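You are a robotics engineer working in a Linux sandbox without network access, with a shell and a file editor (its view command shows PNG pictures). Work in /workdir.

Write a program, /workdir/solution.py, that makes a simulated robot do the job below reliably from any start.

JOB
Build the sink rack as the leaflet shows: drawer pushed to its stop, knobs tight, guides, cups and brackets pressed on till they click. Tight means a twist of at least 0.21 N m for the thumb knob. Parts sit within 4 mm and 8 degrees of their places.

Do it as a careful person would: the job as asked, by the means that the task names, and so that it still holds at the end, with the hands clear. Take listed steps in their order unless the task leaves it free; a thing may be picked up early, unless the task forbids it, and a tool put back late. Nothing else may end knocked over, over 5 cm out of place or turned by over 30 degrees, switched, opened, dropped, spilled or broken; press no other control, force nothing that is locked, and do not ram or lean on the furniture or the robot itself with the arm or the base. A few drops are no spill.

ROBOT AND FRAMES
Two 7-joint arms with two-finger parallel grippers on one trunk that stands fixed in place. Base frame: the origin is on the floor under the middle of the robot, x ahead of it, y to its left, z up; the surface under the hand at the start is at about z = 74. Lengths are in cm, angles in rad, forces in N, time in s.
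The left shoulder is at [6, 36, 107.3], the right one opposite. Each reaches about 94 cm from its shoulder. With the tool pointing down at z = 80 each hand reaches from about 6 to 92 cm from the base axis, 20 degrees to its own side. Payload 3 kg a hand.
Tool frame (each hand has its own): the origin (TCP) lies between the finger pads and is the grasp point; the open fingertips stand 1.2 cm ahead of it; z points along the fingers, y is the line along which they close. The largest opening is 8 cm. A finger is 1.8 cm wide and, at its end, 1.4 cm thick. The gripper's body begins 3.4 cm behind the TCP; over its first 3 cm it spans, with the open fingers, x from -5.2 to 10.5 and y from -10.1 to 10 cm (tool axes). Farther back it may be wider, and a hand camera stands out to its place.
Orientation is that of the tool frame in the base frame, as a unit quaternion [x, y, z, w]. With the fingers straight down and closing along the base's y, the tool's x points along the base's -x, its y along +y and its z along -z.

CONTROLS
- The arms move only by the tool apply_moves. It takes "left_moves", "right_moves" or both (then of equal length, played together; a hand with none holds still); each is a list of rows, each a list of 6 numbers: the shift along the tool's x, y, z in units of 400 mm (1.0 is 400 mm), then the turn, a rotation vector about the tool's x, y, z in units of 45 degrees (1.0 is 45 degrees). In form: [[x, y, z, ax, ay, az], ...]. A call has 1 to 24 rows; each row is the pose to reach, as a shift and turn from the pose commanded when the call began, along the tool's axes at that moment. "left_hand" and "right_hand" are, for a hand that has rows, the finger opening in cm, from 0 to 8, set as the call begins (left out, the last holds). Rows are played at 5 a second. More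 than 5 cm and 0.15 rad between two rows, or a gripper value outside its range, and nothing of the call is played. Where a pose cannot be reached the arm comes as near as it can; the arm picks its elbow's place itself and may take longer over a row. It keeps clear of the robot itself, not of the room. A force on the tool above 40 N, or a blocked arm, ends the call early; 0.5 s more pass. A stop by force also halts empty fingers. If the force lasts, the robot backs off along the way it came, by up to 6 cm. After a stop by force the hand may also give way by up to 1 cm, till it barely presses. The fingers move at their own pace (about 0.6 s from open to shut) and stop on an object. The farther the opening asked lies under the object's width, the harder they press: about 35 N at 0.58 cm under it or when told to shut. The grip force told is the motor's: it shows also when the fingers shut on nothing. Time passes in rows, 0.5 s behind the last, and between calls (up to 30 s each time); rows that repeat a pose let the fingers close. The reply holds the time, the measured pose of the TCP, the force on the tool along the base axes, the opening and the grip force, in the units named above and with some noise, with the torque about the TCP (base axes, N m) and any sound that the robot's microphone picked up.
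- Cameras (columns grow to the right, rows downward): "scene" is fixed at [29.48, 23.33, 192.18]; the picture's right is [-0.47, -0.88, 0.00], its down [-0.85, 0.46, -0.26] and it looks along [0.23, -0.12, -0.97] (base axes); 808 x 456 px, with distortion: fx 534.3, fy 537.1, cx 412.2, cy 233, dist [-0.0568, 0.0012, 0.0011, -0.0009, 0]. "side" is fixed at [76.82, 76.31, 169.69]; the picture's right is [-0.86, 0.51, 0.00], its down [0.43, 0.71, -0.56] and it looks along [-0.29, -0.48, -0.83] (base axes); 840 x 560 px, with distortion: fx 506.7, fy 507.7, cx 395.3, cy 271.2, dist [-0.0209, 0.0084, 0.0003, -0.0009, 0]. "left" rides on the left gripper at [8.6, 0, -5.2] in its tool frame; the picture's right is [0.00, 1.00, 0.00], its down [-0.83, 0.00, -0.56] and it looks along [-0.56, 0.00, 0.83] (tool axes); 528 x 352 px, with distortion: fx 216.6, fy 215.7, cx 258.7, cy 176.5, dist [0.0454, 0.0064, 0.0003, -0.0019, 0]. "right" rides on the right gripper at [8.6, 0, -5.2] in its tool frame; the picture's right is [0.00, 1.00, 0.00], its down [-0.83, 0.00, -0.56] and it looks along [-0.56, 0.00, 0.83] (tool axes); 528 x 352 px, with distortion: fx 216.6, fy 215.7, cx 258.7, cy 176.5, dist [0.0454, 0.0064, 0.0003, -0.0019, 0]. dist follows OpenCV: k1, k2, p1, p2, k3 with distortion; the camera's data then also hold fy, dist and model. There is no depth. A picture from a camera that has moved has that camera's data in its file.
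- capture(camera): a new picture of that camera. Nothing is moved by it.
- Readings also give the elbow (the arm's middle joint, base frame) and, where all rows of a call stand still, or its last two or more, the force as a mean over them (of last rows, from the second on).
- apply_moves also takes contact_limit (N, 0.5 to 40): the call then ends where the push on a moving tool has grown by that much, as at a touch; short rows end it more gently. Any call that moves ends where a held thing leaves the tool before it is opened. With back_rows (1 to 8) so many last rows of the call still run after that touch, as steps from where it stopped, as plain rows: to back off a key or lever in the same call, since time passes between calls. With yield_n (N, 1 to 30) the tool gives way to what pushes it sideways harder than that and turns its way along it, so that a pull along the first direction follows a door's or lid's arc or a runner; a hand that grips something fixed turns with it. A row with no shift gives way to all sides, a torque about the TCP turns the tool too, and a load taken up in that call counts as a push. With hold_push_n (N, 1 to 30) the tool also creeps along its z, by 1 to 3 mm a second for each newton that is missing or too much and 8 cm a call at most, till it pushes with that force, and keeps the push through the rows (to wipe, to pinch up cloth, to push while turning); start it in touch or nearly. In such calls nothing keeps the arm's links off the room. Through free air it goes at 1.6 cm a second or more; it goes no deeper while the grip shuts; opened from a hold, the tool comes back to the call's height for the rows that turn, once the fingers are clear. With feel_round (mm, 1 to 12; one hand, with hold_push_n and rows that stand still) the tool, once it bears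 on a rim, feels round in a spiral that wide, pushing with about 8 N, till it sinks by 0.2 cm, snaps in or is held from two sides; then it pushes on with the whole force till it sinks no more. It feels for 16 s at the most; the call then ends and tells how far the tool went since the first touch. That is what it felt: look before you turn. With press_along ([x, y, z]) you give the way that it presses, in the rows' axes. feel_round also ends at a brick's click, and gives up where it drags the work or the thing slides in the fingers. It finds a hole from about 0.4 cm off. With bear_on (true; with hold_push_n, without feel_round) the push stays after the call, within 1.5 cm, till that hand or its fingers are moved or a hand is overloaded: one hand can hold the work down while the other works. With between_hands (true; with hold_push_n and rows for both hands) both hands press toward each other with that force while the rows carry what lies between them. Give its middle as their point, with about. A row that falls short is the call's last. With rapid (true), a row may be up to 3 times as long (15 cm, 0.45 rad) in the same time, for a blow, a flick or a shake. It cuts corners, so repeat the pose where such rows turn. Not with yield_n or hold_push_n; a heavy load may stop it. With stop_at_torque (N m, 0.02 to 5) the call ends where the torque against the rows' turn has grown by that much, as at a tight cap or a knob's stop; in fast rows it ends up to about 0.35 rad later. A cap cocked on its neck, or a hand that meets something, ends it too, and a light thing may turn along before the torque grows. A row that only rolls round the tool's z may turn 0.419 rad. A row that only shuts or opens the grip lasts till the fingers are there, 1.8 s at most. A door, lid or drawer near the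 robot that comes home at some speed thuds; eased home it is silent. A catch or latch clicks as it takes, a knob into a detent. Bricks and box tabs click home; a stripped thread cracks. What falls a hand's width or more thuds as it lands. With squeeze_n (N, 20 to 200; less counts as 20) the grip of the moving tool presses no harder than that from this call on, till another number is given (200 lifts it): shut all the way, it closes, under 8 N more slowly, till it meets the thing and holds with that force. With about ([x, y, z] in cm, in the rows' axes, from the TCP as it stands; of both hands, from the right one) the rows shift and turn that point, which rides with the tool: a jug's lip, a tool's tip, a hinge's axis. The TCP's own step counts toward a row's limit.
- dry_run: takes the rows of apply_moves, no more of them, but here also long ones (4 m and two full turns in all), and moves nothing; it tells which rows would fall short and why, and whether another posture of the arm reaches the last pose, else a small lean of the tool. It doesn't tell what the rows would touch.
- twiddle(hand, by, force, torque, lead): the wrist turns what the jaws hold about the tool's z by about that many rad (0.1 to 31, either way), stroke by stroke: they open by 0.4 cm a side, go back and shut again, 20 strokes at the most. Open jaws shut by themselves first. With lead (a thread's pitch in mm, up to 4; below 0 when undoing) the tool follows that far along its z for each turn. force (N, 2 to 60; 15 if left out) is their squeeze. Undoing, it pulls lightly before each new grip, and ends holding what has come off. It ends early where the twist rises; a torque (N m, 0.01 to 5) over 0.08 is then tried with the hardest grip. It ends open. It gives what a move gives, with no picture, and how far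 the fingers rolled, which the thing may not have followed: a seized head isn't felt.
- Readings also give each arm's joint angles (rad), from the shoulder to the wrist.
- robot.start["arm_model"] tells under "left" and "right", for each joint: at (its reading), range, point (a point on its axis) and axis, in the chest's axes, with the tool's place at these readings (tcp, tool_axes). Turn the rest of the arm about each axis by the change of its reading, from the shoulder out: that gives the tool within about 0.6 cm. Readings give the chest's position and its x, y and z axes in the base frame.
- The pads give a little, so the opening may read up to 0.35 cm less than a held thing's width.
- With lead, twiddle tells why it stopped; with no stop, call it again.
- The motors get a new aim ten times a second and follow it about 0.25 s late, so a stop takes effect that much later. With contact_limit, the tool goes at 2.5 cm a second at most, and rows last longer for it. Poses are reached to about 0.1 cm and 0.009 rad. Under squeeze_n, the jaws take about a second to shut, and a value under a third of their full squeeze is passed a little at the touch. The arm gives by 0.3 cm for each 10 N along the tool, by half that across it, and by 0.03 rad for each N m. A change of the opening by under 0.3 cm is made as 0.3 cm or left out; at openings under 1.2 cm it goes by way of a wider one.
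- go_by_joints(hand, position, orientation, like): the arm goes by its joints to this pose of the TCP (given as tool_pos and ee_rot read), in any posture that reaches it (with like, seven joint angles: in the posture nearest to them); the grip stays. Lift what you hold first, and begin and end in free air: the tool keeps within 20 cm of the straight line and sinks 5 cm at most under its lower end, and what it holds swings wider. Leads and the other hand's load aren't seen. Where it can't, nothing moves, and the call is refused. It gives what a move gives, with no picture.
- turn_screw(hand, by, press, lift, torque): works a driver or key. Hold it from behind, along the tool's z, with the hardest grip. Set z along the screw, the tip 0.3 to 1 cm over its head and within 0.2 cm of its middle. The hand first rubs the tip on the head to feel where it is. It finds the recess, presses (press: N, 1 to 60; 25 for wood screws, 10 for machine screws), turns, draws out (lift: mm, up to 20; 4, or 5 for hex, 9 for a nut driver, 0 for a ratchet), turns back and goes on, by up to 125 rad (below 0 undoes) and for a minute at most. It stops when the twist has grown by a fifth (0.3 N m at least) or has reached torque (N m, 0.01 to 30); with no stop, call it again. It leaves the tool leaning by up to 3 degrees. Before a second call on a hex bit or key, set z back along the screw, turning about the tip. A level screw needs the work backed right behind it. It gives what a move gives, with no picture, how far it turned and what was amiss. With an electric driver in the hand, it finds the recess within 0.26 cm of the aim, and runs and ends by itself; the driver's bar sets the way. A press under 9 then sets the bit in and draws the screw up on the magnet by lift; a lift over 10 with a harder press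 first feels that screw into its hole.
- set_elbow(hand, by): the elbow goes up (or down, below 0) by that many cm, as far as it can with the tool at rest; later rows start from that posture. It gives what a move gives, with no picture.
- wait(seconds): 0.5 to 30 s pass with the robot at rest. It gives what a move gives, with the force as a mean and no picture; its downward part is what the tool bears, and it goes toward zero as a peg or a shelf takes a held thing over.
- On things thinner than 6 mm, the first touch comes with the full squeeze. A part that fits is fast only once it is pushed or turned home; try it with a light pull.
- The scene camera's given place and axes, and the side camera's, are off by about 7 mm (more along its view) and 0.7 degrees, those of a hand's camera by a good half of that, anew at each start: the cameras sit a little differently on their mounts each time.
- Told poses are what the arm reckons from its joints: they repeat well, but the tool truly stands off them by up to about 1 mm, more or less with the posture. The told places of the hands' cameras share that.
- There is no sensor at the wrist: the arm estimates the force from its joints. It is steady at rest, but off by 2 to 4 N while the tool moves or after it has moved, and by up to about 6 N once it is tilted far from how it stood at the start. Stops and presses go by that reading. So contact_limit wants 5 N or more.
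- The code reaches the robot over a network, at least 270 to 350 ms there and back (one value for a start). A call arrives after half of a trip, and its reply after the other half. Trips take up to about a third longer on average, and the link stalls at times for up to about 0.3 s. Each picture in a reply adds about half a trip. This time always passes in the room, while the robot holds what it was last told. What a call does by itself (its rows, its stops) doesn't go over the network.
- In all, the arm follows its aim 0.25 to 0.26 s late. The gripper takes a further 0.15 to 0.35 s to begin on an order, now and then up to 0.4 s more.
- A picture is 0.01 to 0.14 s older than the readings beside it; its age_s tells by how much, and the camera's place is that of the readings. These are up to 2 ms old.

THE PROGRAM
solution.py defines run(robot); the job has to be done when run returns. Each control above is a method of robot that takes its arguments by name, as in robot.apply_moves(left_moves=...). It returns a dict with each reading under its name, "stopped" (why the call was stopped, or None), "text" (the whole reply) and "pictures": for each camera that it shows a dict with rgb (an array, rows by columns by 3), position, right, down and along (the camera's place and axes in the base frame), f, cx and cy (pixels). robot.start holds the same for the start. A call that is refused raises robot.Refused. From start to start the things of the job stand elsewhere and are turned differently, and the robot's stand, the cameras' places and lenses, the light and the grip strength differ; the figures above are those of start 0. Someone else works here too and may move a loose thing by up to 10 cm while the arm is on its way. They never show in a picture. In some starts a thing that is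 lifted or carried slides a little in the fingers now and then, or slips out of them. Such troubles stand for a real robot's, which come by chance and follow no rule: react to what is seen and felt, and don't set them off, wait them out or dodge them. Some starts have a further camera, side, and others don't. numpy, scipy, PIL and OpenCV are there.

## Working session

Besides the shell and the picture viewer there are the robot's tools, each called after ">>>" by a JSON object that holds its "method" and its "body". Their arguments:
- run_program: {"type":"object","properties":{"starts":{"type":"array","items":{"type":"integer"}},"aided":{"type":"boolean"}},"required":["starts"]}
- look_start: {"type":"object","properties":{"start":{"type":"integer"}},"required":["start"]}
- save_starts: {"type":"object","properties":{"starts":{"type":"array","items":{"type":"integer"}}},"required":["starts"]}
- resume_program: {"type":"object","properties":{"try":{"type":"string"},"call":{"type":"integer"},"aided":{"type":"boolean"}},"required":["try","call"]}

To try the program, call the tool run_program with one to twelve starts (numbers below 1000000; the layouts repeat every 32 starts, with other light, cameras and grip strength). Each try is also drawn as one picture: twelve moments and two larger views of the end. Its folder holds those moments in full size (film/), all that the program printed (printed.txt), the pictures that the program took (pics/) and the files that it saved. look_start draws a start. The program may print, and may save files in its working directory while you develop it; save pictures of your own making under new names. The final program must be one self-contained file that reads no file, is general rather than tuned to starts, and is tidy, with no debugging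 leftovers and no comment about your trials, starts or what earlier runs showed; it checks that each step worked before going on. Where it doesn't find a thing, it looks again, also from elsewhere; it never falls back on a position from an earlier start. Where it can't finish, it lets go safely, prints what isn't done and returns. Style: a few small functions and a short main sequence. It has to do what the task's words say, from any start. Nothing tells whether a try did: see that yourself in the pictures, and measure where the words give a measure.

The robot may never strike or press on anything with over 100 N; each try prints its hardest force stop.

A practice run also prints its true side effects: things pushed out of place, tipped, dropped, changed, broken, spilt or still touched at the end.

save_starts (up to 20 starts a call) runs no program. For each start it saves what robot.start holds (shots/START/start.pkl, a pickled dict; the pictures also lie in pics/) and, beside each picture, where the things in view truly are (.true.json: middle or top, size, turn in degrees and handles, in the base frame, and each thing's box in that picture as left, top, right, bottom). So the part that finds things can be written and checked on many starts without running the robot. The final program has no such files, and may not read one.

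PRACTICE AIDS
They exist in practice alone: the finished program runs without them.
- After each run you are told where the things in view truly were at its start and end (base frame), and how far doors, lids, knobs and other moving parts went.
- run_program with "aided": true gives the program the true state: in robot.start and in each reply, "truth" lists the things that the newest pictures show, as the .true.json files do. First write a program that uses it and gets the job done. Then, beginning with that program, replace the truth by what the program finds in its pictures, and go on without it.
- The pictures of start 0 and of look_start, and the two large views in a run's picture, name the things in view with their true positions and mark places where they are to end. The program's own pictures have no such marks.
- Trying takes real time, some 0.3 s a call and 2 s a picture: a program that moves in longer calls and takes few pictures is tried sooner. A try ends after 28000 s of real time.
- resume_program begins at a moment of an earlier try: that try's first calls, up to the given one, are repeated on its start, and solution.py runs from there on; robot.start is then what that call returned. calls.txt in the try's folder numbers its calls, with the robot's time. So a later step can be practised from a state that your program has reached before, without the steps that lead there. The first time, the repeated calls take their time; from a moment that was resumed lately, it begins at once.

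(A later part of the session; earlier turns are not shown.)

```bash
cd /workdir; cat src/d_vision.py
```

```text
# ------------------------------------------------------------------ pictures

MOUNT = frame((8.64, 0, -5.22), (-0.5623, 0, 0.8269), np.array([-0.8269, 0, -0.5623]))
ANY = (-2, -1, 998, 999)
TINTS = {  # ramps up and down over hue (degrees), saturation and lightness; 'dark' goes by the surroundings
    'white': (ANY, (-2, -1, 0.05, 0.1), (0.6, 0.8, 998, 999)),
    'pale': (ANY, (-2, -1, 0.1, 0.15), (0.28, 0.4, 998, 999)),
    'dark': (ANY, (-2, -1, 0.15, 0.28), (-2, -1, 0.53, 0.7)),
    'grey': ((208, 228, 290, 310), (0.025, 0.055, 0.16, 0.24), (0.25, 0.36, 998, 999)),
    'beige': ((48, 56, 74, 88), (0.08, 0.16, 0.42, 0.55), (0.25, 0.42, 998, 999)),
    'wood': ((47, 54, 66, 71), (0.2, 0.32, 998, 999), ANY),
    'brass': ((63, 69, 90, 100), (0.28, 0.48, 998, 999), ANY),
    'orange': ((16, 27, 47, 53), (0.18, 0.36, 998, 999), ANY),
    'green': ((95, 115, 172, 188), (0.05, 0.12, 998, 999), ANY),
    'blue': ((190, 205, 260, 280), (0.22, 0.34, 998, 999), ANY),
    'red': ((0, 8, 30, 36), (0.22, 0.36, 998, 999), ANY),
}


def fill(canvas, pixels, value):
    cv2.fillConvexPoly(canvas, cv2.convexHull((pixels * 16).astype(np.int32)), value, shift=4)


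class View:
    """A picture from a hand's camera, freed of the lens's distortion. `free` marks the pixels that show the room."""

    def __init__(self, arm, picture):
        self.arm, self.tints = arm, {}
        self.tool = frame(picture['position'], picture['along'], np.array(picture['down'])) @ inv(MOUNT)
        self.tool[:3, 3] = arm.pose[:3, 3]
        self.lens = np.array([[picture['f'], 0, picture['cx']], [0, picture['fy'], picture['cy']], [0, 0, 1]])
        raw = np.ascontiguousarray(picture['rgb'], np.uint8)
        self.size = raw.shape[1::-1]
        maps = cv2.initUndistortRectifyMap(self.lens, np.array(picture['dist']), None, self.lens, self.size, cv2.CV_32FC1)
        self.rgb = cv2.remap(raw, *maps, cv2.INTER_CUBIC, borderMode=cv2.BORDER_REPLICATE)
        free = cv2.remap(np.ones(raw.shape[:2], np.uint8), *maps, cv2.INTER_NEAREST)
        for piece in finger_pieces(arm.width):
            fill(free, self.pixels(carry(self.tool, piece.corners)), 0)
        self.free = cv2.erode(free, np.ones((7, 7)), borderValue=0)
        self.hands = [Thing(hand_kind(round(arm.other.width, 1)), arm.other.pose)]
        self.hands += [Thing(holder.load.kind, holder.pose @ holder.hold) for holder in (arm, arm.other) if holder.load]
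        self.blot = 71 if arm.load or arm.other.load else int(1100 / (self.eye[2] - TABLE)) | 1
        samples = raw[::4, ::4].reshape(-1, 3).astype(np.float32)
        samples = samples[samples.max(1) < 252]
        self.white = samples[samples.min(1) >= np.percentile(samples.min(1), 90)].mean(0)

    @property
    def pose(self):
        return self.tool @ MOUNT @ self.arm.camera_fix

    @property
    def eye(self):
        return self.pose[:3, 3]

    @property
    def matrix(self):
        return self.lens @ inv(self.pose)[:3]

    def of_load(self):
        """The same view, for finding the load itself."""
        view = copy.copy(self)
        view.hands = self.hands[:1]
        return view

    def pixels(self, points):
        seen = carry(self.matrix, points)
        return seen[..., :2] / np.maximum(seen[..., 2:], 0.2)

    def shows(self, points):
        columns, rows = np.clip(self.pixels(points).round(), 0, np.subtract(self.size, 1)).astype(int).T
        return (self.free[rows, columns] > 0) & (carry(self.matrix, points)[:, 2] > 3)

    def smooth(self):
        return cv2.GaussianBlur(self.rgb.astype(np.float32), (0, 0), 0.7) / self.white

    def tint(self, name):
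        """How surely each pixel has that tint, from 0 to 255."""
        if not self.tints:
            red, green, blue = cv2.split(np.log(self.smooth() + 0.02))
            saturation, hue = cv2.cartToPolar(red - green, green - blue, angleInDegrees=True)
            surroundings = cv2.morphologyEx(green, cv2.MORPH_CLOSE, np.ones((self.blot, self.blot)))
            for tint, ramps in TINTS.items():
                sure, lightness = 255, np.exp(green - 0.65 * surroundings * (tint == 'dark'))
                for value, (a, b, c, d) in zip((hue, saturation, lightness), ramps):
                    sure = sure * np.clip(np.minimum((value - a) / (b - a), (d - value) / (d - c)), 0, 1)
                self.tints[tint] = sure.astype(np.uint8)
        return self.tints[name]

    def hidden(self, points, things):
        """Which of the points lie behind the things, the other hand or a load."""
        eye, hidden = self.eye, np.zeros(len(points), bool)
        rays = unit(points - eye)
        for thing in things + self.hands:
            to_thing, back = thing.middle - eye, inv(thing.pose)
            near = np.linalg.norm(np.cross(rays, to_thing), axis=1) < thing.kind.shape.radius + 0.2
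            hidden[near] |= thing.kind.shape.hides(carry(back, points[near]), carry(back, eye), thing.kind.margin)
        return hidden


def blank(canvas, matrix, things, tints, over=np.inf):
    """Sets to zero where the things show one of the tints, or stand higher than `over`."""
    for thing in things:
        for corners, tint in thing.kind.shape.patches:
            if tint in tints and tint != 'white' or (corners @ thing.pose[2, :3]).max() + thing.pose[2, 3] > over:
                seen = carry(matrix @ thing.pose, corners)
                if seen[:, 2].min() > 2:
                    fill(canvas, seen[:, :2] / seen[:, 2:], 0)


def plan(views, tint, height, known=()):
    """Map, on the relief's grid, of how surely the views agree on a tint at that height that no known thing explains."""
    cells = np.array([[0, Relief.CELL, Relief.CORNER[0]], [Relief.CELL, 0, Relief.CORNER[1]], [0, 0, height], [0, 0, 1]])
    total, count = np.zeros(Relief.SIZE, np.float32), np.full(Relief.SIZE, 0.5, np.float32)
    for view in views:
        shown, new = view.free.copy(), np.ones_like(view.free)
        blank(shown, view.matrix, known, [], height + 3)
        blank(new, view.matrix, [*known, *view.hands], [tint])
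        layers = shown, view.tint(tint) * shown * cv2.erode(new, np.ones((5, 5)))
        free, sure = (cv2.warpPerspective(layer, view.matrix @ cells, Relief.SIZE[::-1], flags=cv2.WARP_INVERSE_MAP | 1)
                      for layer in layers)
        total += sure
        count += free
    return total / count / 255


def spots(views, tint, height, size, known):
    """Places where a patch of that tint and about that size stands out, the clearest first."""
    coarse = 2 * Relief.CELL
    sure = cv2.resize(plan(views, tint, height, known), None, fx=0.5, fy=0.5, interpolation=cv2.INTER_AREA)
    peaks = cv2.GaussianBlur(sure, (0, 0), 0.35 * size / coarse) - cv2.GaussianBlur(sure, (0, 0), 1.1 * size / coarse)
    cells = np.argwhere((peaks > 0.025) & (peaks == cv2.dilate(peaks, np.ones((9, 9)))))
    return [np.r_[Relief.CORNER + (cell + 0.25) * coarse, height] for cell in cells[np.argsort(-peaks[tuple(cells.T)])]]


# ------------------------------------------------------------------ finding things by their tints

class Judge:
    """Tells how well a kind of thing, in poses near one place, agrees with the tints in the views."""
    TILE = 96

    def __init__(self, kind, middle, views, others, most=4, margin=1):
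        self.shape, self.tints = kind.shape, sorted({patch[1] for patch in kind.shape.patches})
        self.reach = max(1.25 * kind.shape.radius + 1, kind.shape.radius + margin)
        probes = middle + 0.4 * kind.shape.radius * np.array([X, -X, Y, -Y])
        views = sorted((view for view in views if view.shows(probes).any()), key=lambda view: np.linalg.norm(view.eye - middle))
        tiles = sorted((self.tile(view, middle, others) for view in views[:most + 2]), key=lambda tile: -tile[0])[:most]
        self.views = [tile[1] for tile in tiles]
        if tiles:
            self.matrices, self.eyes, free, sure = (np.array(column) for column in list(zip(*tiles))[2:])
            self.free, self.sure = np.vstack(free), [np.vstack(sure[:, k]).astype(np.float32) for k in range(len(self.tints))]

    def tile(self, view, middle, others):
        """Worth, view, camera, free pixels and tints of a small picture that is centred on the place."""
        eye, size = view.eye, (self.TILE, self.TILE)
        distance = np.linalg.norm(middle - eye)
        focal, half = self.TILE / 2 * distance / self.reach, self.TILE / 2
        matrix = np.array([[focal, 0, half], [0, focal, half], [0, 0, 1]]) @ inv(frame(eye, middle - eye, view.pose[:3, 1]))[:3]
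        warp = view.matrix[:, :3] @ inv(matrix[:, :3])
        free, *sure = (cv2.warpPerspective(layer, warp, size, flags=cv2.WARP_INVERSE_MAP | 1)
                       for layer in [view.free] + [view.tint(tint) for tint in self.tints])
        grid = np.mgrid[1:self.TILE:3, 1:self.TILE:3][::-1].reshape(2, -1).T
        rays = np.c_[grid, np.ones(len(grid))] @ inv(matrix[:, :3]).T
        depths = np.clip((eye[2] - middle[2]) / np.maximum(-rays[:, 2], 1e-3), distance / 2, distance + self.reach)
        hidden = view.hidden(eye + rays * depths[:, None], others).reshape(self.TILE // 3, -1)
        free[np.kron(hidden, np.ones((3, 3))) > 0] = 0
        blank(free, matrix, others + view.hands, self.tints)
        free = cv2.erode(free, np.ones((5, 5)))
        near = [np.maximum(0, 1 - cv2.distanceTransform((layer * free < 128).view(np.uint8), cv2.DIST_L2, 3) / 14) for layer in sure]
        return free[24:-24, 24:-24].mean() ** 2 / distance, view, matrix, eye, free, np.stack([np.divide(sure, 255), near], -1)

    def score(self, pose):
        """From 0 to 1: how much more each tint shows inside its outline than round it."""
        if not self.views:
            return 0
        corners = carry(pose, self.shape.patch_corners)
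        seen = carry(self.matrices, corners)
        pixels = np.clip(seen[..., :2] / np.maximum(seen[..., 2:], 0.2), -200, 300)
        farthest = np.maximum.reduceat(np.linalg.norm(corners - self.eyes[:, None], axis=2), self.shape.patch_firsts[:-1], axis=1)
        canvas = np.zeros((len(self.views), self.TILE, self.TILE), np.uint8)
        for tile, points, order in zip(canvas, pixels, np.argsort(-farthest)):
            for k in order:
                fill(tile, points[slice(*self.shape.patch_firsts[k:k + 2])], 1 + self.tints.index(self.shape.patches[k][1]))
        total, weights = 0, 1e-6
        for k, sure in enumerate(self.sure):
            outline = (canvas.reshape(self.free.shape) == k + 1).view(np.uint8)
            inside, ring = outline & self.free, (cv2.dilate(outline, np.ones((9, 9))) - outline) & self.free
            (within, near), round_it = cv2.mean(sure, inside)[:2], cv2.mean(sure, ring)[0]
            share = cv2.countNonZero(inside) / (cv2.countNonZero(outline) + 1)
            weight = min(1, cv2.countNonZero(outline) * (2 * self.reach / self.TILE) ** 2 / len(self.views) / 1.5)
            total += weight * max(within - round_it, 0.3 * near * (1 - round_it)) * min(1, 2 * share)
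            weights += weight
        return total / weights - max(0, TABLE - 0.3 - corners[:, 2].min()) / 3

    def climb(self, pose, spread, steps, basis=None):
        """The best score and pose that random steps of shrinking size find."""
        best, step = self.score(pose), None
        for size in np.geomspace(1.2, 0.25, steps):
            if step is None:
                step = RANDOM.normal(size=6) * spread * size * (RANDOM.random(6) < 0.6)
                if basis is not None:
                    step = basis @ step
                elif RANDOM.random() < 0.25:
                    step[:3] = 2 * step[0] * unit(pose[:3, RANDOM.integers(3)] * (1, 1, 0))
            trial = nudged(pose, carry(pose, self.shape.middle), step)
            score = self.score(trial)
            best, pose, step = (score, trial, step) if score > best else (best, pose, None)
        return best, pose


def nudged(pose, pivot, step):
    return shift(pivot) @ untwist(step) @ shift(-pivot) @ pose


def floor_at(things, spot):
    """Height of the table, or of the highest floor of a thing, under the spot."""
    floors = [thing.pose[2, 3] + FLOORS[thing.kind] for thing in things if thing.kind in FLOORS
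              and (np.abs(carry(inv(thing.pose), spot)[:2]) < thing.kind.shape.corners.max(0)[:2]).all()]
    return max([TABLE] + [floor for floor in floors if floor < spot[2] + 1])


def resting(kind, ways, points, spot, floor):
    """The poses in which the thing lies in one of the ways on the floor, with one of those points of it over the spot."""
    poses = []
    for way, yaw, point in itertools.product(ways, kind.yaws, np.atleast_2d(points)):
        pose = turn(Z, yaw) @ way
        poses.append(shift(*(spot - carry(pose, point))[:2], floor - carry(pose, kind.shape.corners)[:, 2].min()) @ pose)
    return poses


def guesses(kind, poses, views, others, count, steps, known=()):
    """The best of the poses, unlike each other and improved, with their scores; the best first."""
    judge = Judge(kind, carry(np.array(poses), kind.shape.middle).mean(0), views, others, 3 if count > 1 else 2)
    scores, starts = np.array([judge.score(pose) for pose in poses]), list(known)
    for k in np.argsort(-scores):
        if len(starts) < count and scores[k] > 0.05 and all(kind.angle(poses[k], other) > 30 for other in starts):
            starts.append(poses[k])
    return sorted((judge.climb(pose, kind.spread(pose), steps) for pose in starts), key=lambda guess: -guess[0])


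# ------------------------------------------------------------------ fitting edges

def edge_samples(thing, view, others, reach):
    """For the edge points that show: edge strength across each, by half pixels, and how they move in the picture
    with the thing (the first six columns) and with the camera."""
    shape, camera = thing.kind.shape, view.pose
    index = shape.seen_from(carry(inv(thing.pose), camera[:3, 3]))
    points = carry(thing.pose, shape.points[index])
    keep = view.shows(points) & ~view.hidden(points, others)
    index, points = index[keep], points[keep]
    pixels, seen = view.pixels(points), carry(inv(camera), points)
    along = unit(view.pixels(points + 0.01 * shape.along[index] @ thing.pose[:3, :3].T) - pixels)
    across = along[:, ::-1] * (1, -1)
    steps = np.arange(-reach - 0.5, reach + 0.6, 0.5)
    places = (pixels[:, None] + steps[:, None] * across[:, None])[:, None] + (np.arange(-1, 2)[:, None] * along[:, None])[:, :, None]
    if not len(points):
        return np.zeros((0, len(steps) - 2)), np.zeros((0, 12))
    colours = cv2.remap(view.smooth(), places.reshape(len(points), -1, 2).astype(np.float32), None, cv2.INTER_CUBIC,
                        borderMode=cv2.BORDER_REPLICATE).reshape(len(points), 3, -1, 3).mean(1)
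    strength = np.linalg.norm(colours[:, 2:] - colours[:, :-2], axis=2)
    slope = across * view.lens.diagonal()[:2] / seen[:, 2:]
    by_camera = np.c_[slope, -(slope * seen[:, :2]).sum(1) / seen[:, 2]]
    by_room = by_camera @ camera[:3, :3].T
    return strength, np.c_[by_room, np.cross(points - thing.middle, by_room), -by_camera, -np.cross(seen, by_camera)]


def ridges(strength):
    """Edge strength, capped and measured against its surroundings."""
    capped = (strength / (strength + 0.08)).astype(np.float32)
    return capped - cv2.GaussianBlur(capped, (0, 1), 5, borderType=cv2.BORDER_REPLICATE)


def best_step(strength, moves, spread):
    """The step, drawn round zero with that spread, that lays the points on the strongest edges."""
    gain, middle, rows = ridges(strength), strength.shape[1] // 2, np.arange(len(strength))
    mean, scatter = np.zeros(len(spread)), np.eye(len(spread))
    for blur in (3, 3, 2, 2, 1.5, 1, 1, 0.5):
        draws = RANDOM.multivariate_normal(mean, scatter, 250, method='cholesky')
        columns = np.clip(np.rint(2 * (draws * spread) @ moves.T).astype(int) + middle, 0, 2 * middle)
        scores = cv2.GaussianBlur(gain, (0, 1), blur)[rows, columns].mean(1) - 0.001 * (draws ** 2).sum(1)
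        elite = draws[np.argsort(-scores)[:25]]
        scatter = 0.8 * np.cov((elite - mean).T, ddof=0) + 0.2 * scatter + 1e-6 * np.eye(len(spread))
        mean = elite.mean(0)
    return mean * spread


def nearest_edges(strength):
    """Offset (pixels) and weight of the edge nearest to each point."""
    offsets, rows = (np.arange(1, strength.shape[1] - 1) - strength.shape[1] // 2) / 2, np.arange(len(strength))
    inner = strength[:, 1:-1]
    merit = ((inner >= strength[:, :-2]) & (inner > strength[:, 2:])) * inner * np.exp(-0.5 * (offsets / 1.2) ** 2)
    peak = merit.argmax(1)
    before, at, after = (strength[rows, peak + k] for k in range(3))
    offset = offsets[peak] + 0.25 * (before - after) / np.minimum(before - 2 * at + after, -1e-6)
    weight = (merit[rows, peak] > 0) * at ** 2 / (at ** 2 + 0.05 ** 2) / (1 + (offset / 0.9) ** 2) ** 2
    return np.where(weight > 0, offset, 0), weight


def weakest_agreement(moves, weights):
    """How well the edges agree that fix the thing along the line where they agree least."""
    ways, few = unit(moves[:, :3]), 2 * np.eye(3)
    return eigh(ways.T * weights @ ways + few * weights.mean(), ways.T @ ways + few, eigvals_only=True)[0]


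def fit(thing, views, others, spread, basis=np.eye(6), camera_spread=np.zeros(6), searches=(1, 0.35)):
    """Moves the thing, and with a camera spread the first view's camera, till its edges lie on those in the views.
    `spread` is how far off it may be along the axes of `basis`. Returns how well the edges agree, from 0 to 1."""
    arm, spread = views[0].arm, np.r_[spread, camera_spread]
    scale = np.eye(12) * spread
    scale[:6, :6] = basis @ scale[:6, :6]
    scale, gone, agreement = scale[:, spread > 0], np.zeros((spread > 0).sum()), 0
    for search in (*searches, 0, 0, 0, 0):
        samples = [edge_samples(thing, view, others, 14 if search else 3) for view in views]
        strength, moves = (np.vstack(column) for column in zip(*samples))
        if len(strength) < 12:
            return 0
        if search:
            some = RANDOM.permutation(len(moves))[:900]
            step = best_step(strength[some], moves[some] @ scale, np.full(len(gone), search))
        else:
            offsets, weights = nearest_edges(strength)
            weighted, agreement = (moves @ scale).T * weights, weakest_agreement(moves, weights)
            step = np.linalg.solve(weighted @ moves @ scale + 4 * np.eye(len(gone)), weighted @ offsets - 4 * gone)
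        gone += step
        thing.pose = nudged(thing.pose, thing.middle, scale[:6] @ step)
        arm.camera_fix = arm.camera_fix @ untwist(scale[6:] @ step)
    return agreement


def contrast(thing, shape, views, others):
    """From -1 to 1: how far the views agree that this part of the thing is darker than what shows round it."""
    steps = [0.5] * 3
    for view in views:
        eye = carry(inv(thing.pose), view.eye)
        index = shape.seen_from(eye)
        rim, rays = shape.points[index], shape.points[index] - eye
        across = unit(np.cross(rays, shape.along[index])) * np.linalg.norm(rays, axis=1, keepdims=True) / 130
        across *= np.sign((across * (shape.face_a + shape.face_b)[index]).sum(1, keepdims=True))
        inner, outer = (carry(thing.pose, rim + side * across) for side in SIDES)
        keep = view.shows(outer) & ~view.hidden(carry(thing.pose, rim - 0.3 * unit(rays)), [thing, *others])
        keep &= ~np.any([part.hides(eye + 2 * (rays + across), eye) for part in thing.kind.dark_parts], axis=0)
        lightness = np.log(view.smooth()[..., 2] + 0.03)
        inside, outside = (map_coordinates(lightness, view.pixels(points[keep]).T[::-1], order=1, mode='nearest') for points in (inner, outer))
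        steps.extend(np.clip((outside - inside) / 0.25, -1, 1))
    return np.mean(steps)


def showing(thing, judge, others):
    """From 0 to 1: how well the thing's colours show where it is taken to be."""
    tinted = max(judge.score(thing.pose), 0)
    darker = [contrast(thing, shape, judge.views, others) for shape in thing.kind.dark_parts]
    return max(0, np.mean(darker)) * min(1, 3 * tinted) if darker else tinted


def merit(thing, views, others, spread=None):
    """Fits the thing to the best of the views and tells, from 0 to about 1, how well tints and edges then agree."""
    judge = Judge(thing.kind, thing.middle, views, others)
    if not judge.views:
        return 0
    agreement = fit(thing, judge.views, others, thing.kind.slack(thing.pose) if spread is None else spread)
    return np.sqrt(showing(thing, judge, others) * agreement) / thing.kind.plain


def refit(thing, views, others):
    """Fits a thing that can only have moved along the table."""
    return merit(thing, views, others, thing.kind.slack(thing.pose) * ALONG_TABLE)


def level(kind, pose):
    """The pose of a round thing, spun so that its grips stand upright."""
    if kind.spin is None:
        return pose
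    return max((pose @ spin for spin in turns(kind.spin, 120)), key=lambda spun: spun[2, :3] @ np.cross(Y, kind.spin))


def laid_flat(thing, others):
    """The thing in the nearest pose in which it rests flat on what is under it, and by how many degrees that tilts it."""
    kind, pose = thing.kind, level(thing.kind, thing.pose)
    up = max((pose[:3, :3] @ (rest @ inv(same))[2, :3] for rest in kind.rests for same in kind.alike), key=lambda up: up[2])
    tilt = np.arccos(min(up[2], 1))
    pose = nudged(pose, thing.middle, np.r_[0, 0, 0, unit(np.cross(up, Z)) * tilt])
    return Thing(kind, raised(pose, floor_at(others, thing.middle) - carry(pose, kind.shape.corners)[:, 2].min())), np.degrees(tilt)


def settle(thing, views, others):
    """Like `merit`, but takes the thing to lie flat unless the views speak against that."""
    worth = merit(thing, views, others)
    flat, tilt = laid_flat(thing, others)
    flat_worth = merit(flat, views, others, thing.kind.slack(flat.pose) * (1, 1, 0.3, 0, 0, 1)) if tilt < 25 else 0
    if flat_worth > 0.9 * worth and not clashes(flat, others):
        thing.pose = flat.pose
        return max(worth, flat_worth)
    thing.pose = level(thing.kind, thing.pose)
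    return 0.95 * worth


def clashes(thing, others):
    """Whether the thing would fill room that another fills."""
    points = carry(thing.pose, thing.kind.shape.points[::5])
    return any((other.kind.shape.depth(carry(inv(other.pose), points)) < -0.2).mean() > 0.2 for other in others
               if np.linalg.norm(other.middle - thing.middle) < other.kind.shape.radius + 1)


def weighed(kind, poses, views, others):
    """Merit and fitted pose for each of the poses."""
    things = [Thing(kind, pose) for pose in poses]
    return [(settle(thing, views, others) * (not clashes(thing, others)), thing.pose) for thing in things]


def best_of(found):
    return max([(0, None), *found], key=lambda entry: entry[0])


def resolve(kind, pose, views, others):
    """The merit and the likeliest pose of a thing that lies about where that pose says, in whatever way."""
    found = [(0, pose)]
    for count, steps in ((4, 40), (6, 50)) if kind.leans else ((3, 70),):
        middle = carry(found[0][1], kind.shape.middle)
        poses = resting(kind, kind.rests + kind.leans, kind.shape.middle, middle, floor_at(others, middle))
        found = guesses(kind, poses, views, others, count, steps, [guess[1] for guess in found[:2]])
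    return best_of(weighed(kind, [pose for score, pose in found[:3] if score > 0.8 * found[0][0]], views, others))


def sightings(kind, views, others, allowed):
    """Rough poses in which the views seem to show a thing of that kind at an allowed spot, the likeliest first."""
    found = []
    for tint, points, size in kind.cues:
        heights = [TABLE + 0.2 + carry(rest, points)[..., 2].mean() - carry(rest, kind.shape.corners)[:, 2].min() for rest in kind.rests]
        heights = [max(heights), min(heights)] if np.ptp(heights) > 4 else [np.median(heights)]
        heights += [heights[-1] + other.pose[2, 3] - TABLE for other in others if other.kind is SHELF and other.fitted]
        for height in heights:
            for spot in list(filter(allowed, spots(views, tint, height, size, others)))[:20]:
                found += guesses(kind, resting(kind, kind.rests, points, spot, floor_at(others, spot)), views, others, 1, 30)
    things = [Thing(kind, pose) for score, pose in sorted(found, key=lambda guess: -guess[0])[:10] if score > 0.15]
    return [thing.pose for thing in sorted(things, key=lambda thing: -merit(thing, views, others))]


def search(kind, views, others, allowed, known=(), tries=3):
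    """The merit and the pose of the clearest thing of that kind that the views show, at a known pose or elsewhere."""
    def leads():
        yield from known
        yield from sightings(kind, views, others, allowed)

    best, tried = best_of(weighed(kind, known, views, others)), []
    for pose in leads() if best[0] < CLEAR else ():
        middle = carry(pose, kind.shape.middle)
        if all(np.linalg.norm(middle - place) > 0.8 for place in tried):
            tried.append(middle)
            worth, pose = resolve(kind, pose, views, others)
            DEBUG > 1 and print('    ', kind.name, middle.round(1), round(worth, 2))
            best = best_of([best, (worth and worth * allowed(carry(pose, kind.shape.middle)), pose)])
        if len(tried) == tries or best[0] > CLEAR:
            break
    twin = best_of(weighed(kind, [best[1] @ twin for twin in kind.twins if best[1] is not None], views, others))
    return twin if twin[0] > 1.08 * best[0] else best


DOUBTFUL, SURE, CLEAR = 0.42, 0.6, 0.8
ALONG_TABLE = np.array([1, 1, 0, 0, 0, 1])
```

```bash
cd /workdir; cat src/e_look.py src/f_stock.py
```

```text
# ------------------------------------------------------------------ looking

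SLANTS = (20, 34, 48)


def capture(arm):
    return View(arm, arm.shop.call('capture', camera=arm.side)['pictures'][arm.side])


def vantages(arm, points, distance, slants, left_out):
    """Tool poses from which the camera looks at the points, the lines of sight, and the cost of each."""
    middle, relief, in_sight = points.mean(0), arm.shop.relief(), arm.shop.relief(*left_out)
    headings, rolls = (range(0, 360, 20), (0, 180)) if arm.other.load else (range(0, 360, 30), (0,))
    cameras = np.array([shift(middle) @ turn(Z, heading) @ turn(X, 180 - slant) @ shift(0, 0, -distance * stretch) @ turn(Z, roll)
                        for heading, slant, stretch, roll in itertools.product(headings, slants, (1, 1.25, 1.55, 1.95), rolls)])
    tools, eyes = cameras @ inv(MOUNT), cameras[:, :3, 3]
    costs, joints = arm.costs(tools, relief)
    costs += 2.5 * (np.linalg.norm(eyes - middle, axis=1) / distance - 1)
    if arm.other.load:
        for kind, pose in ((hand_kind(round(arm.other.width, 1)), arm.other.pose), (arm.other.load.kind, arm.other.pose @ arm.other.hold)):
            costs += [5 * kind.shape.hides(carry(inv(pose), points), carry(inv(pose), eye)).mean() for eye in eyes]
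        costs[arm.gaps(joints) < 3.2] = np.inf
    costs[relief.headroom(carry(tools, arm.outline()), relief.wide) < 1.5] = np.inf
    rays = unit(eyes[:, None] - points)
    sights = points[:, None] + rays[:, :, None] * np.arange(1.5, distance, 0.5)[:, None]
    costs += 5 * (in_sight.headroom(sights, in_sight.top) < -0.3).mean(1)
    return tools, unit(eyes - middle), costs


def look(arm, points, distance, count, slants=SLANTS, left_out=(), had=()):
    """Pictures of the points from several sides, other than those of the views already had."""
    points, views = np.atleast_2d(points), []
    tools, lines, costs = vantages(arm, points, distance, slants, left_out)

    def likeness(line):
        return 6 * np.maximum(0, 1 - np.linalg.norm(lines - line, axis=1) / 0.85)

    costs += sum(likeness(unit(view.eye - points.mean(0))) for view in had)
    for _ in range(count + 5):
        if len(views) == count or not np.isfinite(costs).any():
            break
        best = np.argmin(costs + np.linalg.norm(twist(inv(arm.pose) @ tools)[:, 3:], axis=1) * 0.4)
        try:
            arm.travel(tools[best], None if arm.load else WIDEST)
            views.append(capture(arm))
        except Blocked as trouble:
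            print(trouble)
        costs += likeness(lines[best])
        costs[best] = np.inf
    return views


class Shop:
    """The robot, its arms and what is known of the things on the table."""

    def __init__(self, robot):
        self.robot, self.readings, self.things = robot, dict(robot.start), []
        self.arms = [Arm(self, 'left'), Arm(self, 'right')]
        self.known, self.table, self.ground = False, None, np.full(Relief.SIZE, TABLE, np.float32)
        self.clicks, self.pops, self.setbacks, self.last_seen = 0, 0, 0, {}

    def call(self, name, **arguments):
        """Gives an order to the robot; counts the catches heard to take or to let go, and notices a load that is lost."""
        try:
            reply = getattr(self.robot, name)(**arguments)
        except self.robot.Refused as refusal:
            raise Blocked(f'the robot refused: {refusal}') from refusal
        self.readings.update(reply)
        heard = ''.join(line for line in reply.get('text', '').splitlines() if line.startswith('heard'))
        self.clicks += heard.count('snap')
        self.pops += heard.count('pop')
        if 'left the tool' in (reply.get('stopped') or ''):
            self.call('wait', seconds=1.5)
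        for arm in self.arms:
            if arm.load and arm.width < min(arm.grip.width / 2, 0.6):
                lost, arm.load = Thing(arm.load.kind, arm.pose @ arm.hold), None
                self.last_seen[lost.kind] = lost
                raise Trouble(f'the {lost.kind.name} has left the {arm.side} hand')
        return reply

    @property
    def base(self):
        return self.all(BASE)[0]

    @property
    def wall(self):
        """How far ahead the wall behind the table is, at the least."""
        return TABLE_DEPTH + (30 if self.table is None else Relief.CORNER[0] + Relief.CELL * (self.table.max(1) > 0).argmax())

    @property
    def holder(self):
        return next((arm for arm in self.arms if arm.load), None)

    def move_rack(self, change):
        for thing in self.things:
            if thing.fitted:
                thing.pose = change @ thing.pose

    def imagined(self, things, way=np.zeros(3)):
        """The shop as it would be with those things, and with the rack shifted that way."""
        shop = copy.copy(self)
        shop.things = [replace(thing) if thing.fitted else thing for thing in things]
        shop.move_rack(shift(way))
        return shop

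    def missing(self, kind):
        """How many things of that kind are not accounted for."""
        return COUNTS[kind] - len(self.all(kind)) - any(arm.load and arm.load.kind is kind for arm in self.arms)

    def whims(self, costs):
        """Random extra costs that grow with each setback, so that a step is tried in new ways."""
        return RANDOM.random(np.shape(costs)) * 1.5 * self.setbacks

    def forget(self, thing):
        self.things.remove(thing)
        self.last_seen[thing.kind] = thing

    def all(self, kind):
        return [thing for thing in self.things if thing.kind is kind]

    def without(self, *left_out):
        return [thing for thing in self.things if thing not in left_out]

    def relief(self, *left_out):
        return Relief(self.without(*left_out) if self.known else [UNSEEN], self.ground)

    def loose(self, kind):
        return [thing for thing in self.all(kind) if not thing.fitted]

    def on_table(self, spot, margin):
        return Relief.under(spot, self.table) > margin

    def reach(self, spot):
        """How far out the nearer arm has to reach for the spot."""
        return min(arm.reach(spot) for arm in self.arms)

    def at_hand(self, spot):
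        return self.on_table(spot, -1.5) and self.reach(spot) < 95

    def handiest_arm(self, spot):
        return min(self.arms, key=lambda arm: abs(arm.reach(spot) - EASY_REACH))


# ------------------------------------------------------------------ taking stock

def table_top(views):
    """Map of how far inside the table's edge each spot is."""
    def steps(brightness):
        return np.convolve(brightness, np.repeat([1, -1], 8), 'same')

    bright, top = plan(views, 'pale', TABLE) > 0.45, np.zeros(Relief.SIZE, np.uint8)
    front, depth = steps(bright.mean(1))[10:250].argmax() + 10, int(TABLE_DEPTH / Relief.CELL)
    sides = steps(bright[front:front + depth // 2].mean(0))
    top[front:front + depth, sides[:Relief.SIZE[1] // 2].argmax():sides[:-10].argmin()] = 1
    return Relief.CELL * (cv2.distanceTransform(top, cv2.DIST_L2, 3) - cv2.distanceTransform(1 - top, cv2.DIST_L2, 3))


def cloths(views):
    """Heights of the cloths on the table."""
    cloth = (plan(views, 'blue', TABLE + 1) + plan(views, 'red', TABLE + 1) > 0.35).astype(np.uint8)
    cloth = cv2.morphologyEx(cloth, cv2.MORPH_CLOSE, np.ones((3, 3)))
    cloth &= cv2.dilate(cv2.erode(cloth, np.ones((19, 19))), np.ones((49, 49)))
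    return TABLE + np.minimum(4, 1.5 * Relief.CELL * cv2.distanceTransform(cloth, cv2.DIST_L2, 3))


def likeliest(kind, poses, views, others):
    """The merit and pose of a big thing that stands level near one of the poses."""
    judge = Judge(kind, carry(np.array(poses), kind.shape.middle).mean(0), views, others, 5, 10)
    best = np.argsort([judge.score(pose) for pose in poses])[-3:]
    things = [Thing(kind, judge.climb(poses[k], kind.spread(poses[k]) * ALONG_TABLE / 2, 50)[1]) for k in best]
    return best_of((merit(thing, views, others, kind.slack(thing.pose) * (2, 2, 0, 0, 0, 1)), thing.pose) for thing in things)


def furnish(shop, kind, poses, views):
    """Adds a tray or the leaflet, which stands near one of the poses."""
    worth, pose = likeliest(kind, poses, views, shop.things)
    if worth:
        shop.things.append(Thing(kind, pose))


def behind(base):
    """Where the leaflet may stand."""
    return [shift(base.middle[0] + x, base.middle[1] + y, TABLE) @ turn(Z, yaw) @ LEAFLET.rests[0]
            for x in np.arange(14, 31, 1.5) for y in np.arange(-9, 10, 1.5) for yaw in range(-105, -74, 6)]


def beneath(part):
    """Where the tray under a part may lie."""
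    return [shift(part.middle[0] + x, part.middle[1] + y, TABLE) @ turn(Z, -90) for x in range(-17, 6, 2) for y in range(-13, 10, 2)]


def survey(shop, forward, sideways, distance, slants):
    """Pictures of the whole table."""
    views = []
    for arm, columns in zip(shop.arms, sideways):
        for k, y in enumerate(columns):
            for x in forward[::(-1) ** k]:
                views += look(arm, (x, y, TABLE), distance, 1, slants)
    return views


def calibrate(arm):
    """Finds how the hand's camera really sits, from pictures of the base; returns these."""
    base, others = arm.shop.base, arm.shop.without(arm.shop.base)
    for _ in range(3):
        views = look(arm, carry(base.pose, [(u, v, 2) for u, v in STUDS]), 19, 5, (8, 30, 48))
        for reach in (1, 1.5, 1):
            trial, arm.camera_fix, agreement = Thing(BASE, base.pose), SAME, 0
            for _ in range(2 * (len(views) > 3)):
                trial.pose[2, 3] = TABLE
                agreement = fit(trial, views, others, BASE.slack(base.pose) * (reach, reach, 0.2, 0.5, 0.5, reach), camera_spread=CAMERA_SLACK)
            DEBUG and print(arm.side, len(views), round(agreement, 2), (twist(arm.camera_fix) * [1, 1, 1, 57, 57, 57]).round(2), trial.middle.round(2))
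            if agreement > 0.33:
                base.pose = trial.pose
                return views
        arm.camera_fix = SAME
        inspect(arm, base)
    raise Trouble(f'the {arm.side} camera cannot be calibrated')


def within(distance, middle):
    return lambda spot: np.linalg.norm((spot - middle)[:2]) < distance


def close_views(arm, thing, count=2, farther=0, had=(), slants=SLANTS):
    """Pictures of the thing; a free other hand takes those that this one cannot."""
    points, views = carry(thing.pose, thing.kind.shape.points[::len(thing.kind.shape.points) // 14]), []
    for taker in (arm,) if arm.shop.holder else (arm, arm.other):
        if len(views) < count:
            views += look(taker, points, 10 + thing.kind.shape.radius + farther, count - len(views), slants, [thing], [*had, *views])
    return views


def inspect(arm, thing):
    """Looks closely at a loose thing, or for it round its place, and corrects its pose. Returns the views that show it."""
    shop, kind = arm.shop, thing.kind
    for count, farther in ((2, 0), (2, 10), (3, 0)):
        views = close_views(arm, thing, count, farther)
        worth, pose = search(kind, views, shop.without(thing), within(14, thing.middle), [thing.pose])
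        DEBUG and print('inspect', kind.name, thing.middle.round(1), len(views), round(worth, 2), pose is None or np.round(gap(pose, thing.pose), 1))
        moved = worth > DOUBTFUL and np.linalg.norm(carry(pose, kind.shape.middle) - thing.middle)
        if worth > DOUBTFUL:
            thing.pose = pose
        if worth > SURE and moved < 3 and not farther:
            return views
        if worth < DOUBTFUL and farther:
            break
    return []


def gather(shop, kind, views, closely, leads=()):
    """Adds what the views show of the missing things of that kind."""
    refuted = []
    while shop.missing(kind) and len(refuted) < 3:
        worth, pose = search(kind, views, shop.things, lambda spot: shop.at_hand(spot) and not any(near(spot) for near in refuted), leads)
        DEBUG and print('gather', kind.name, round(worth, 2), pose is None or carry(pose, kind.shape.middle).round(1))
        if worth < DOUBTFUL:
            return
        thing, leads = Thing(kind, pose), ()
        shop.things.append(thing)
        if closely and not inspect(shop.handiest_arm(thing.middle), thing):
            shop.things.remove(thing)
            refuted.append(within(3, carry(pose, kind.shape.middle)))


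def look_again(shop, kind):
    """Looks for a missing thing round and under where one was last seen, then all over the table. It may now lie askew."""
    if kind in shop.last_seen:
        last, relief = shop.last_seen.pop(kind), shop.relief()
        kind.leans = kind.leans or [turn(axis, side * 8) for axis in (X, Y) for side in SIDES]
        last.pose = raised(last.pose, -relief.headroom(carry(last.pose, kind.shape.points), relief.top))
        shop.things.append(last)
        ring = last.middle + np.c_[circle(5, sides=8), np.zeros(8)]
        views = look(shop.handiest_arm(last.middle), ring, 22 + kind.shape.radius / 2, 4, (10, 25, 40), [last])
        shop.things.remove(last)
        gather(shop, kind, views, True, [last.pose])
    if shop.missing(kind):
        forward = np.arange(RANDOM.uniform(36, 46), 92, 16)
        sideways = np.array([(14, 31, 48, 65), (2, -15, -32, -49)]) + RANDOM.uniform(-6, 6)
        gather(shop, kind, survey(shop, forward, sideways, 21, (5, 15, 28)), True)


def find_big_parts(shop):
    """Surveys the table, if need be again from elsewhere, till the big parts are found; returns the views."""
    views = []
    for offset in (0, 7, -7):
        views += survey(shop, np.add((50, 76), offset), np.add(((12, 35, 58), (10, -15, -40)), offset), 33, (10, 22))
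        shop.table = table_top(views)
        for kind in (BASE, DRAWER, POST, SHELF, CUP):
            gather(shop, kind, views, False)
        if not any(map(shop.missing, (BASE, DRAWER, POST, SHELF))):
            break
    for kind in filter(shop.missing, (BASE, DRAWER, SHELF)):
        raise Trouble(f'the {kind.name} is nowhere to be seen')
    return views


def take_stock(shop):
    """Finds all the parts and the things round them, and calibrates the cameras."""
    shop.things, shop.known = [], False
    overview = find_big_parts(shop)
    views, cloth = list(overview), cloths(overview)
    base = shop.base
    furnish(shop, LEAFLET, behind(base), views)
    base.fitted, shop.known, shop.ground = True, True, np.maximum(cloth, TABLE + 4)
    for arm in shop.arms[::-1]:
        views += calibrate(arm)
    shop.things = shop.without(*shop.all(CUP))
    furnish(shop, DRAWER_TRAY, beneath(shop.all(DRAWER)[0]), views)
    furnish(shop, SHELF_TRAY, beneath(shop.all(SHELF)[0]), views)
    for thing in shop.without(base):
        (settle if thing.kind in COUNTS else refit)(thing, views, shop.without(thing))
    small = (CUP, ROD, BRACKET, KNOB, GUIDE)
    for kind in small:
        gather(shop, kind, views, False)
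    shop.table, shop.ground = table_top(overview), cloths(overview)
    for kind in (DRAWER, *small):
        for thing in shop.all(kind):
            if not inspect(shop.handiest_arm(thing.middle), thing):
                shop.things.remove(thing)
        gather(shop, kind, views, True)


CAMERA_SLACK = np.repeat([0.25, 0.005], 3)
DEBUG = 0
```

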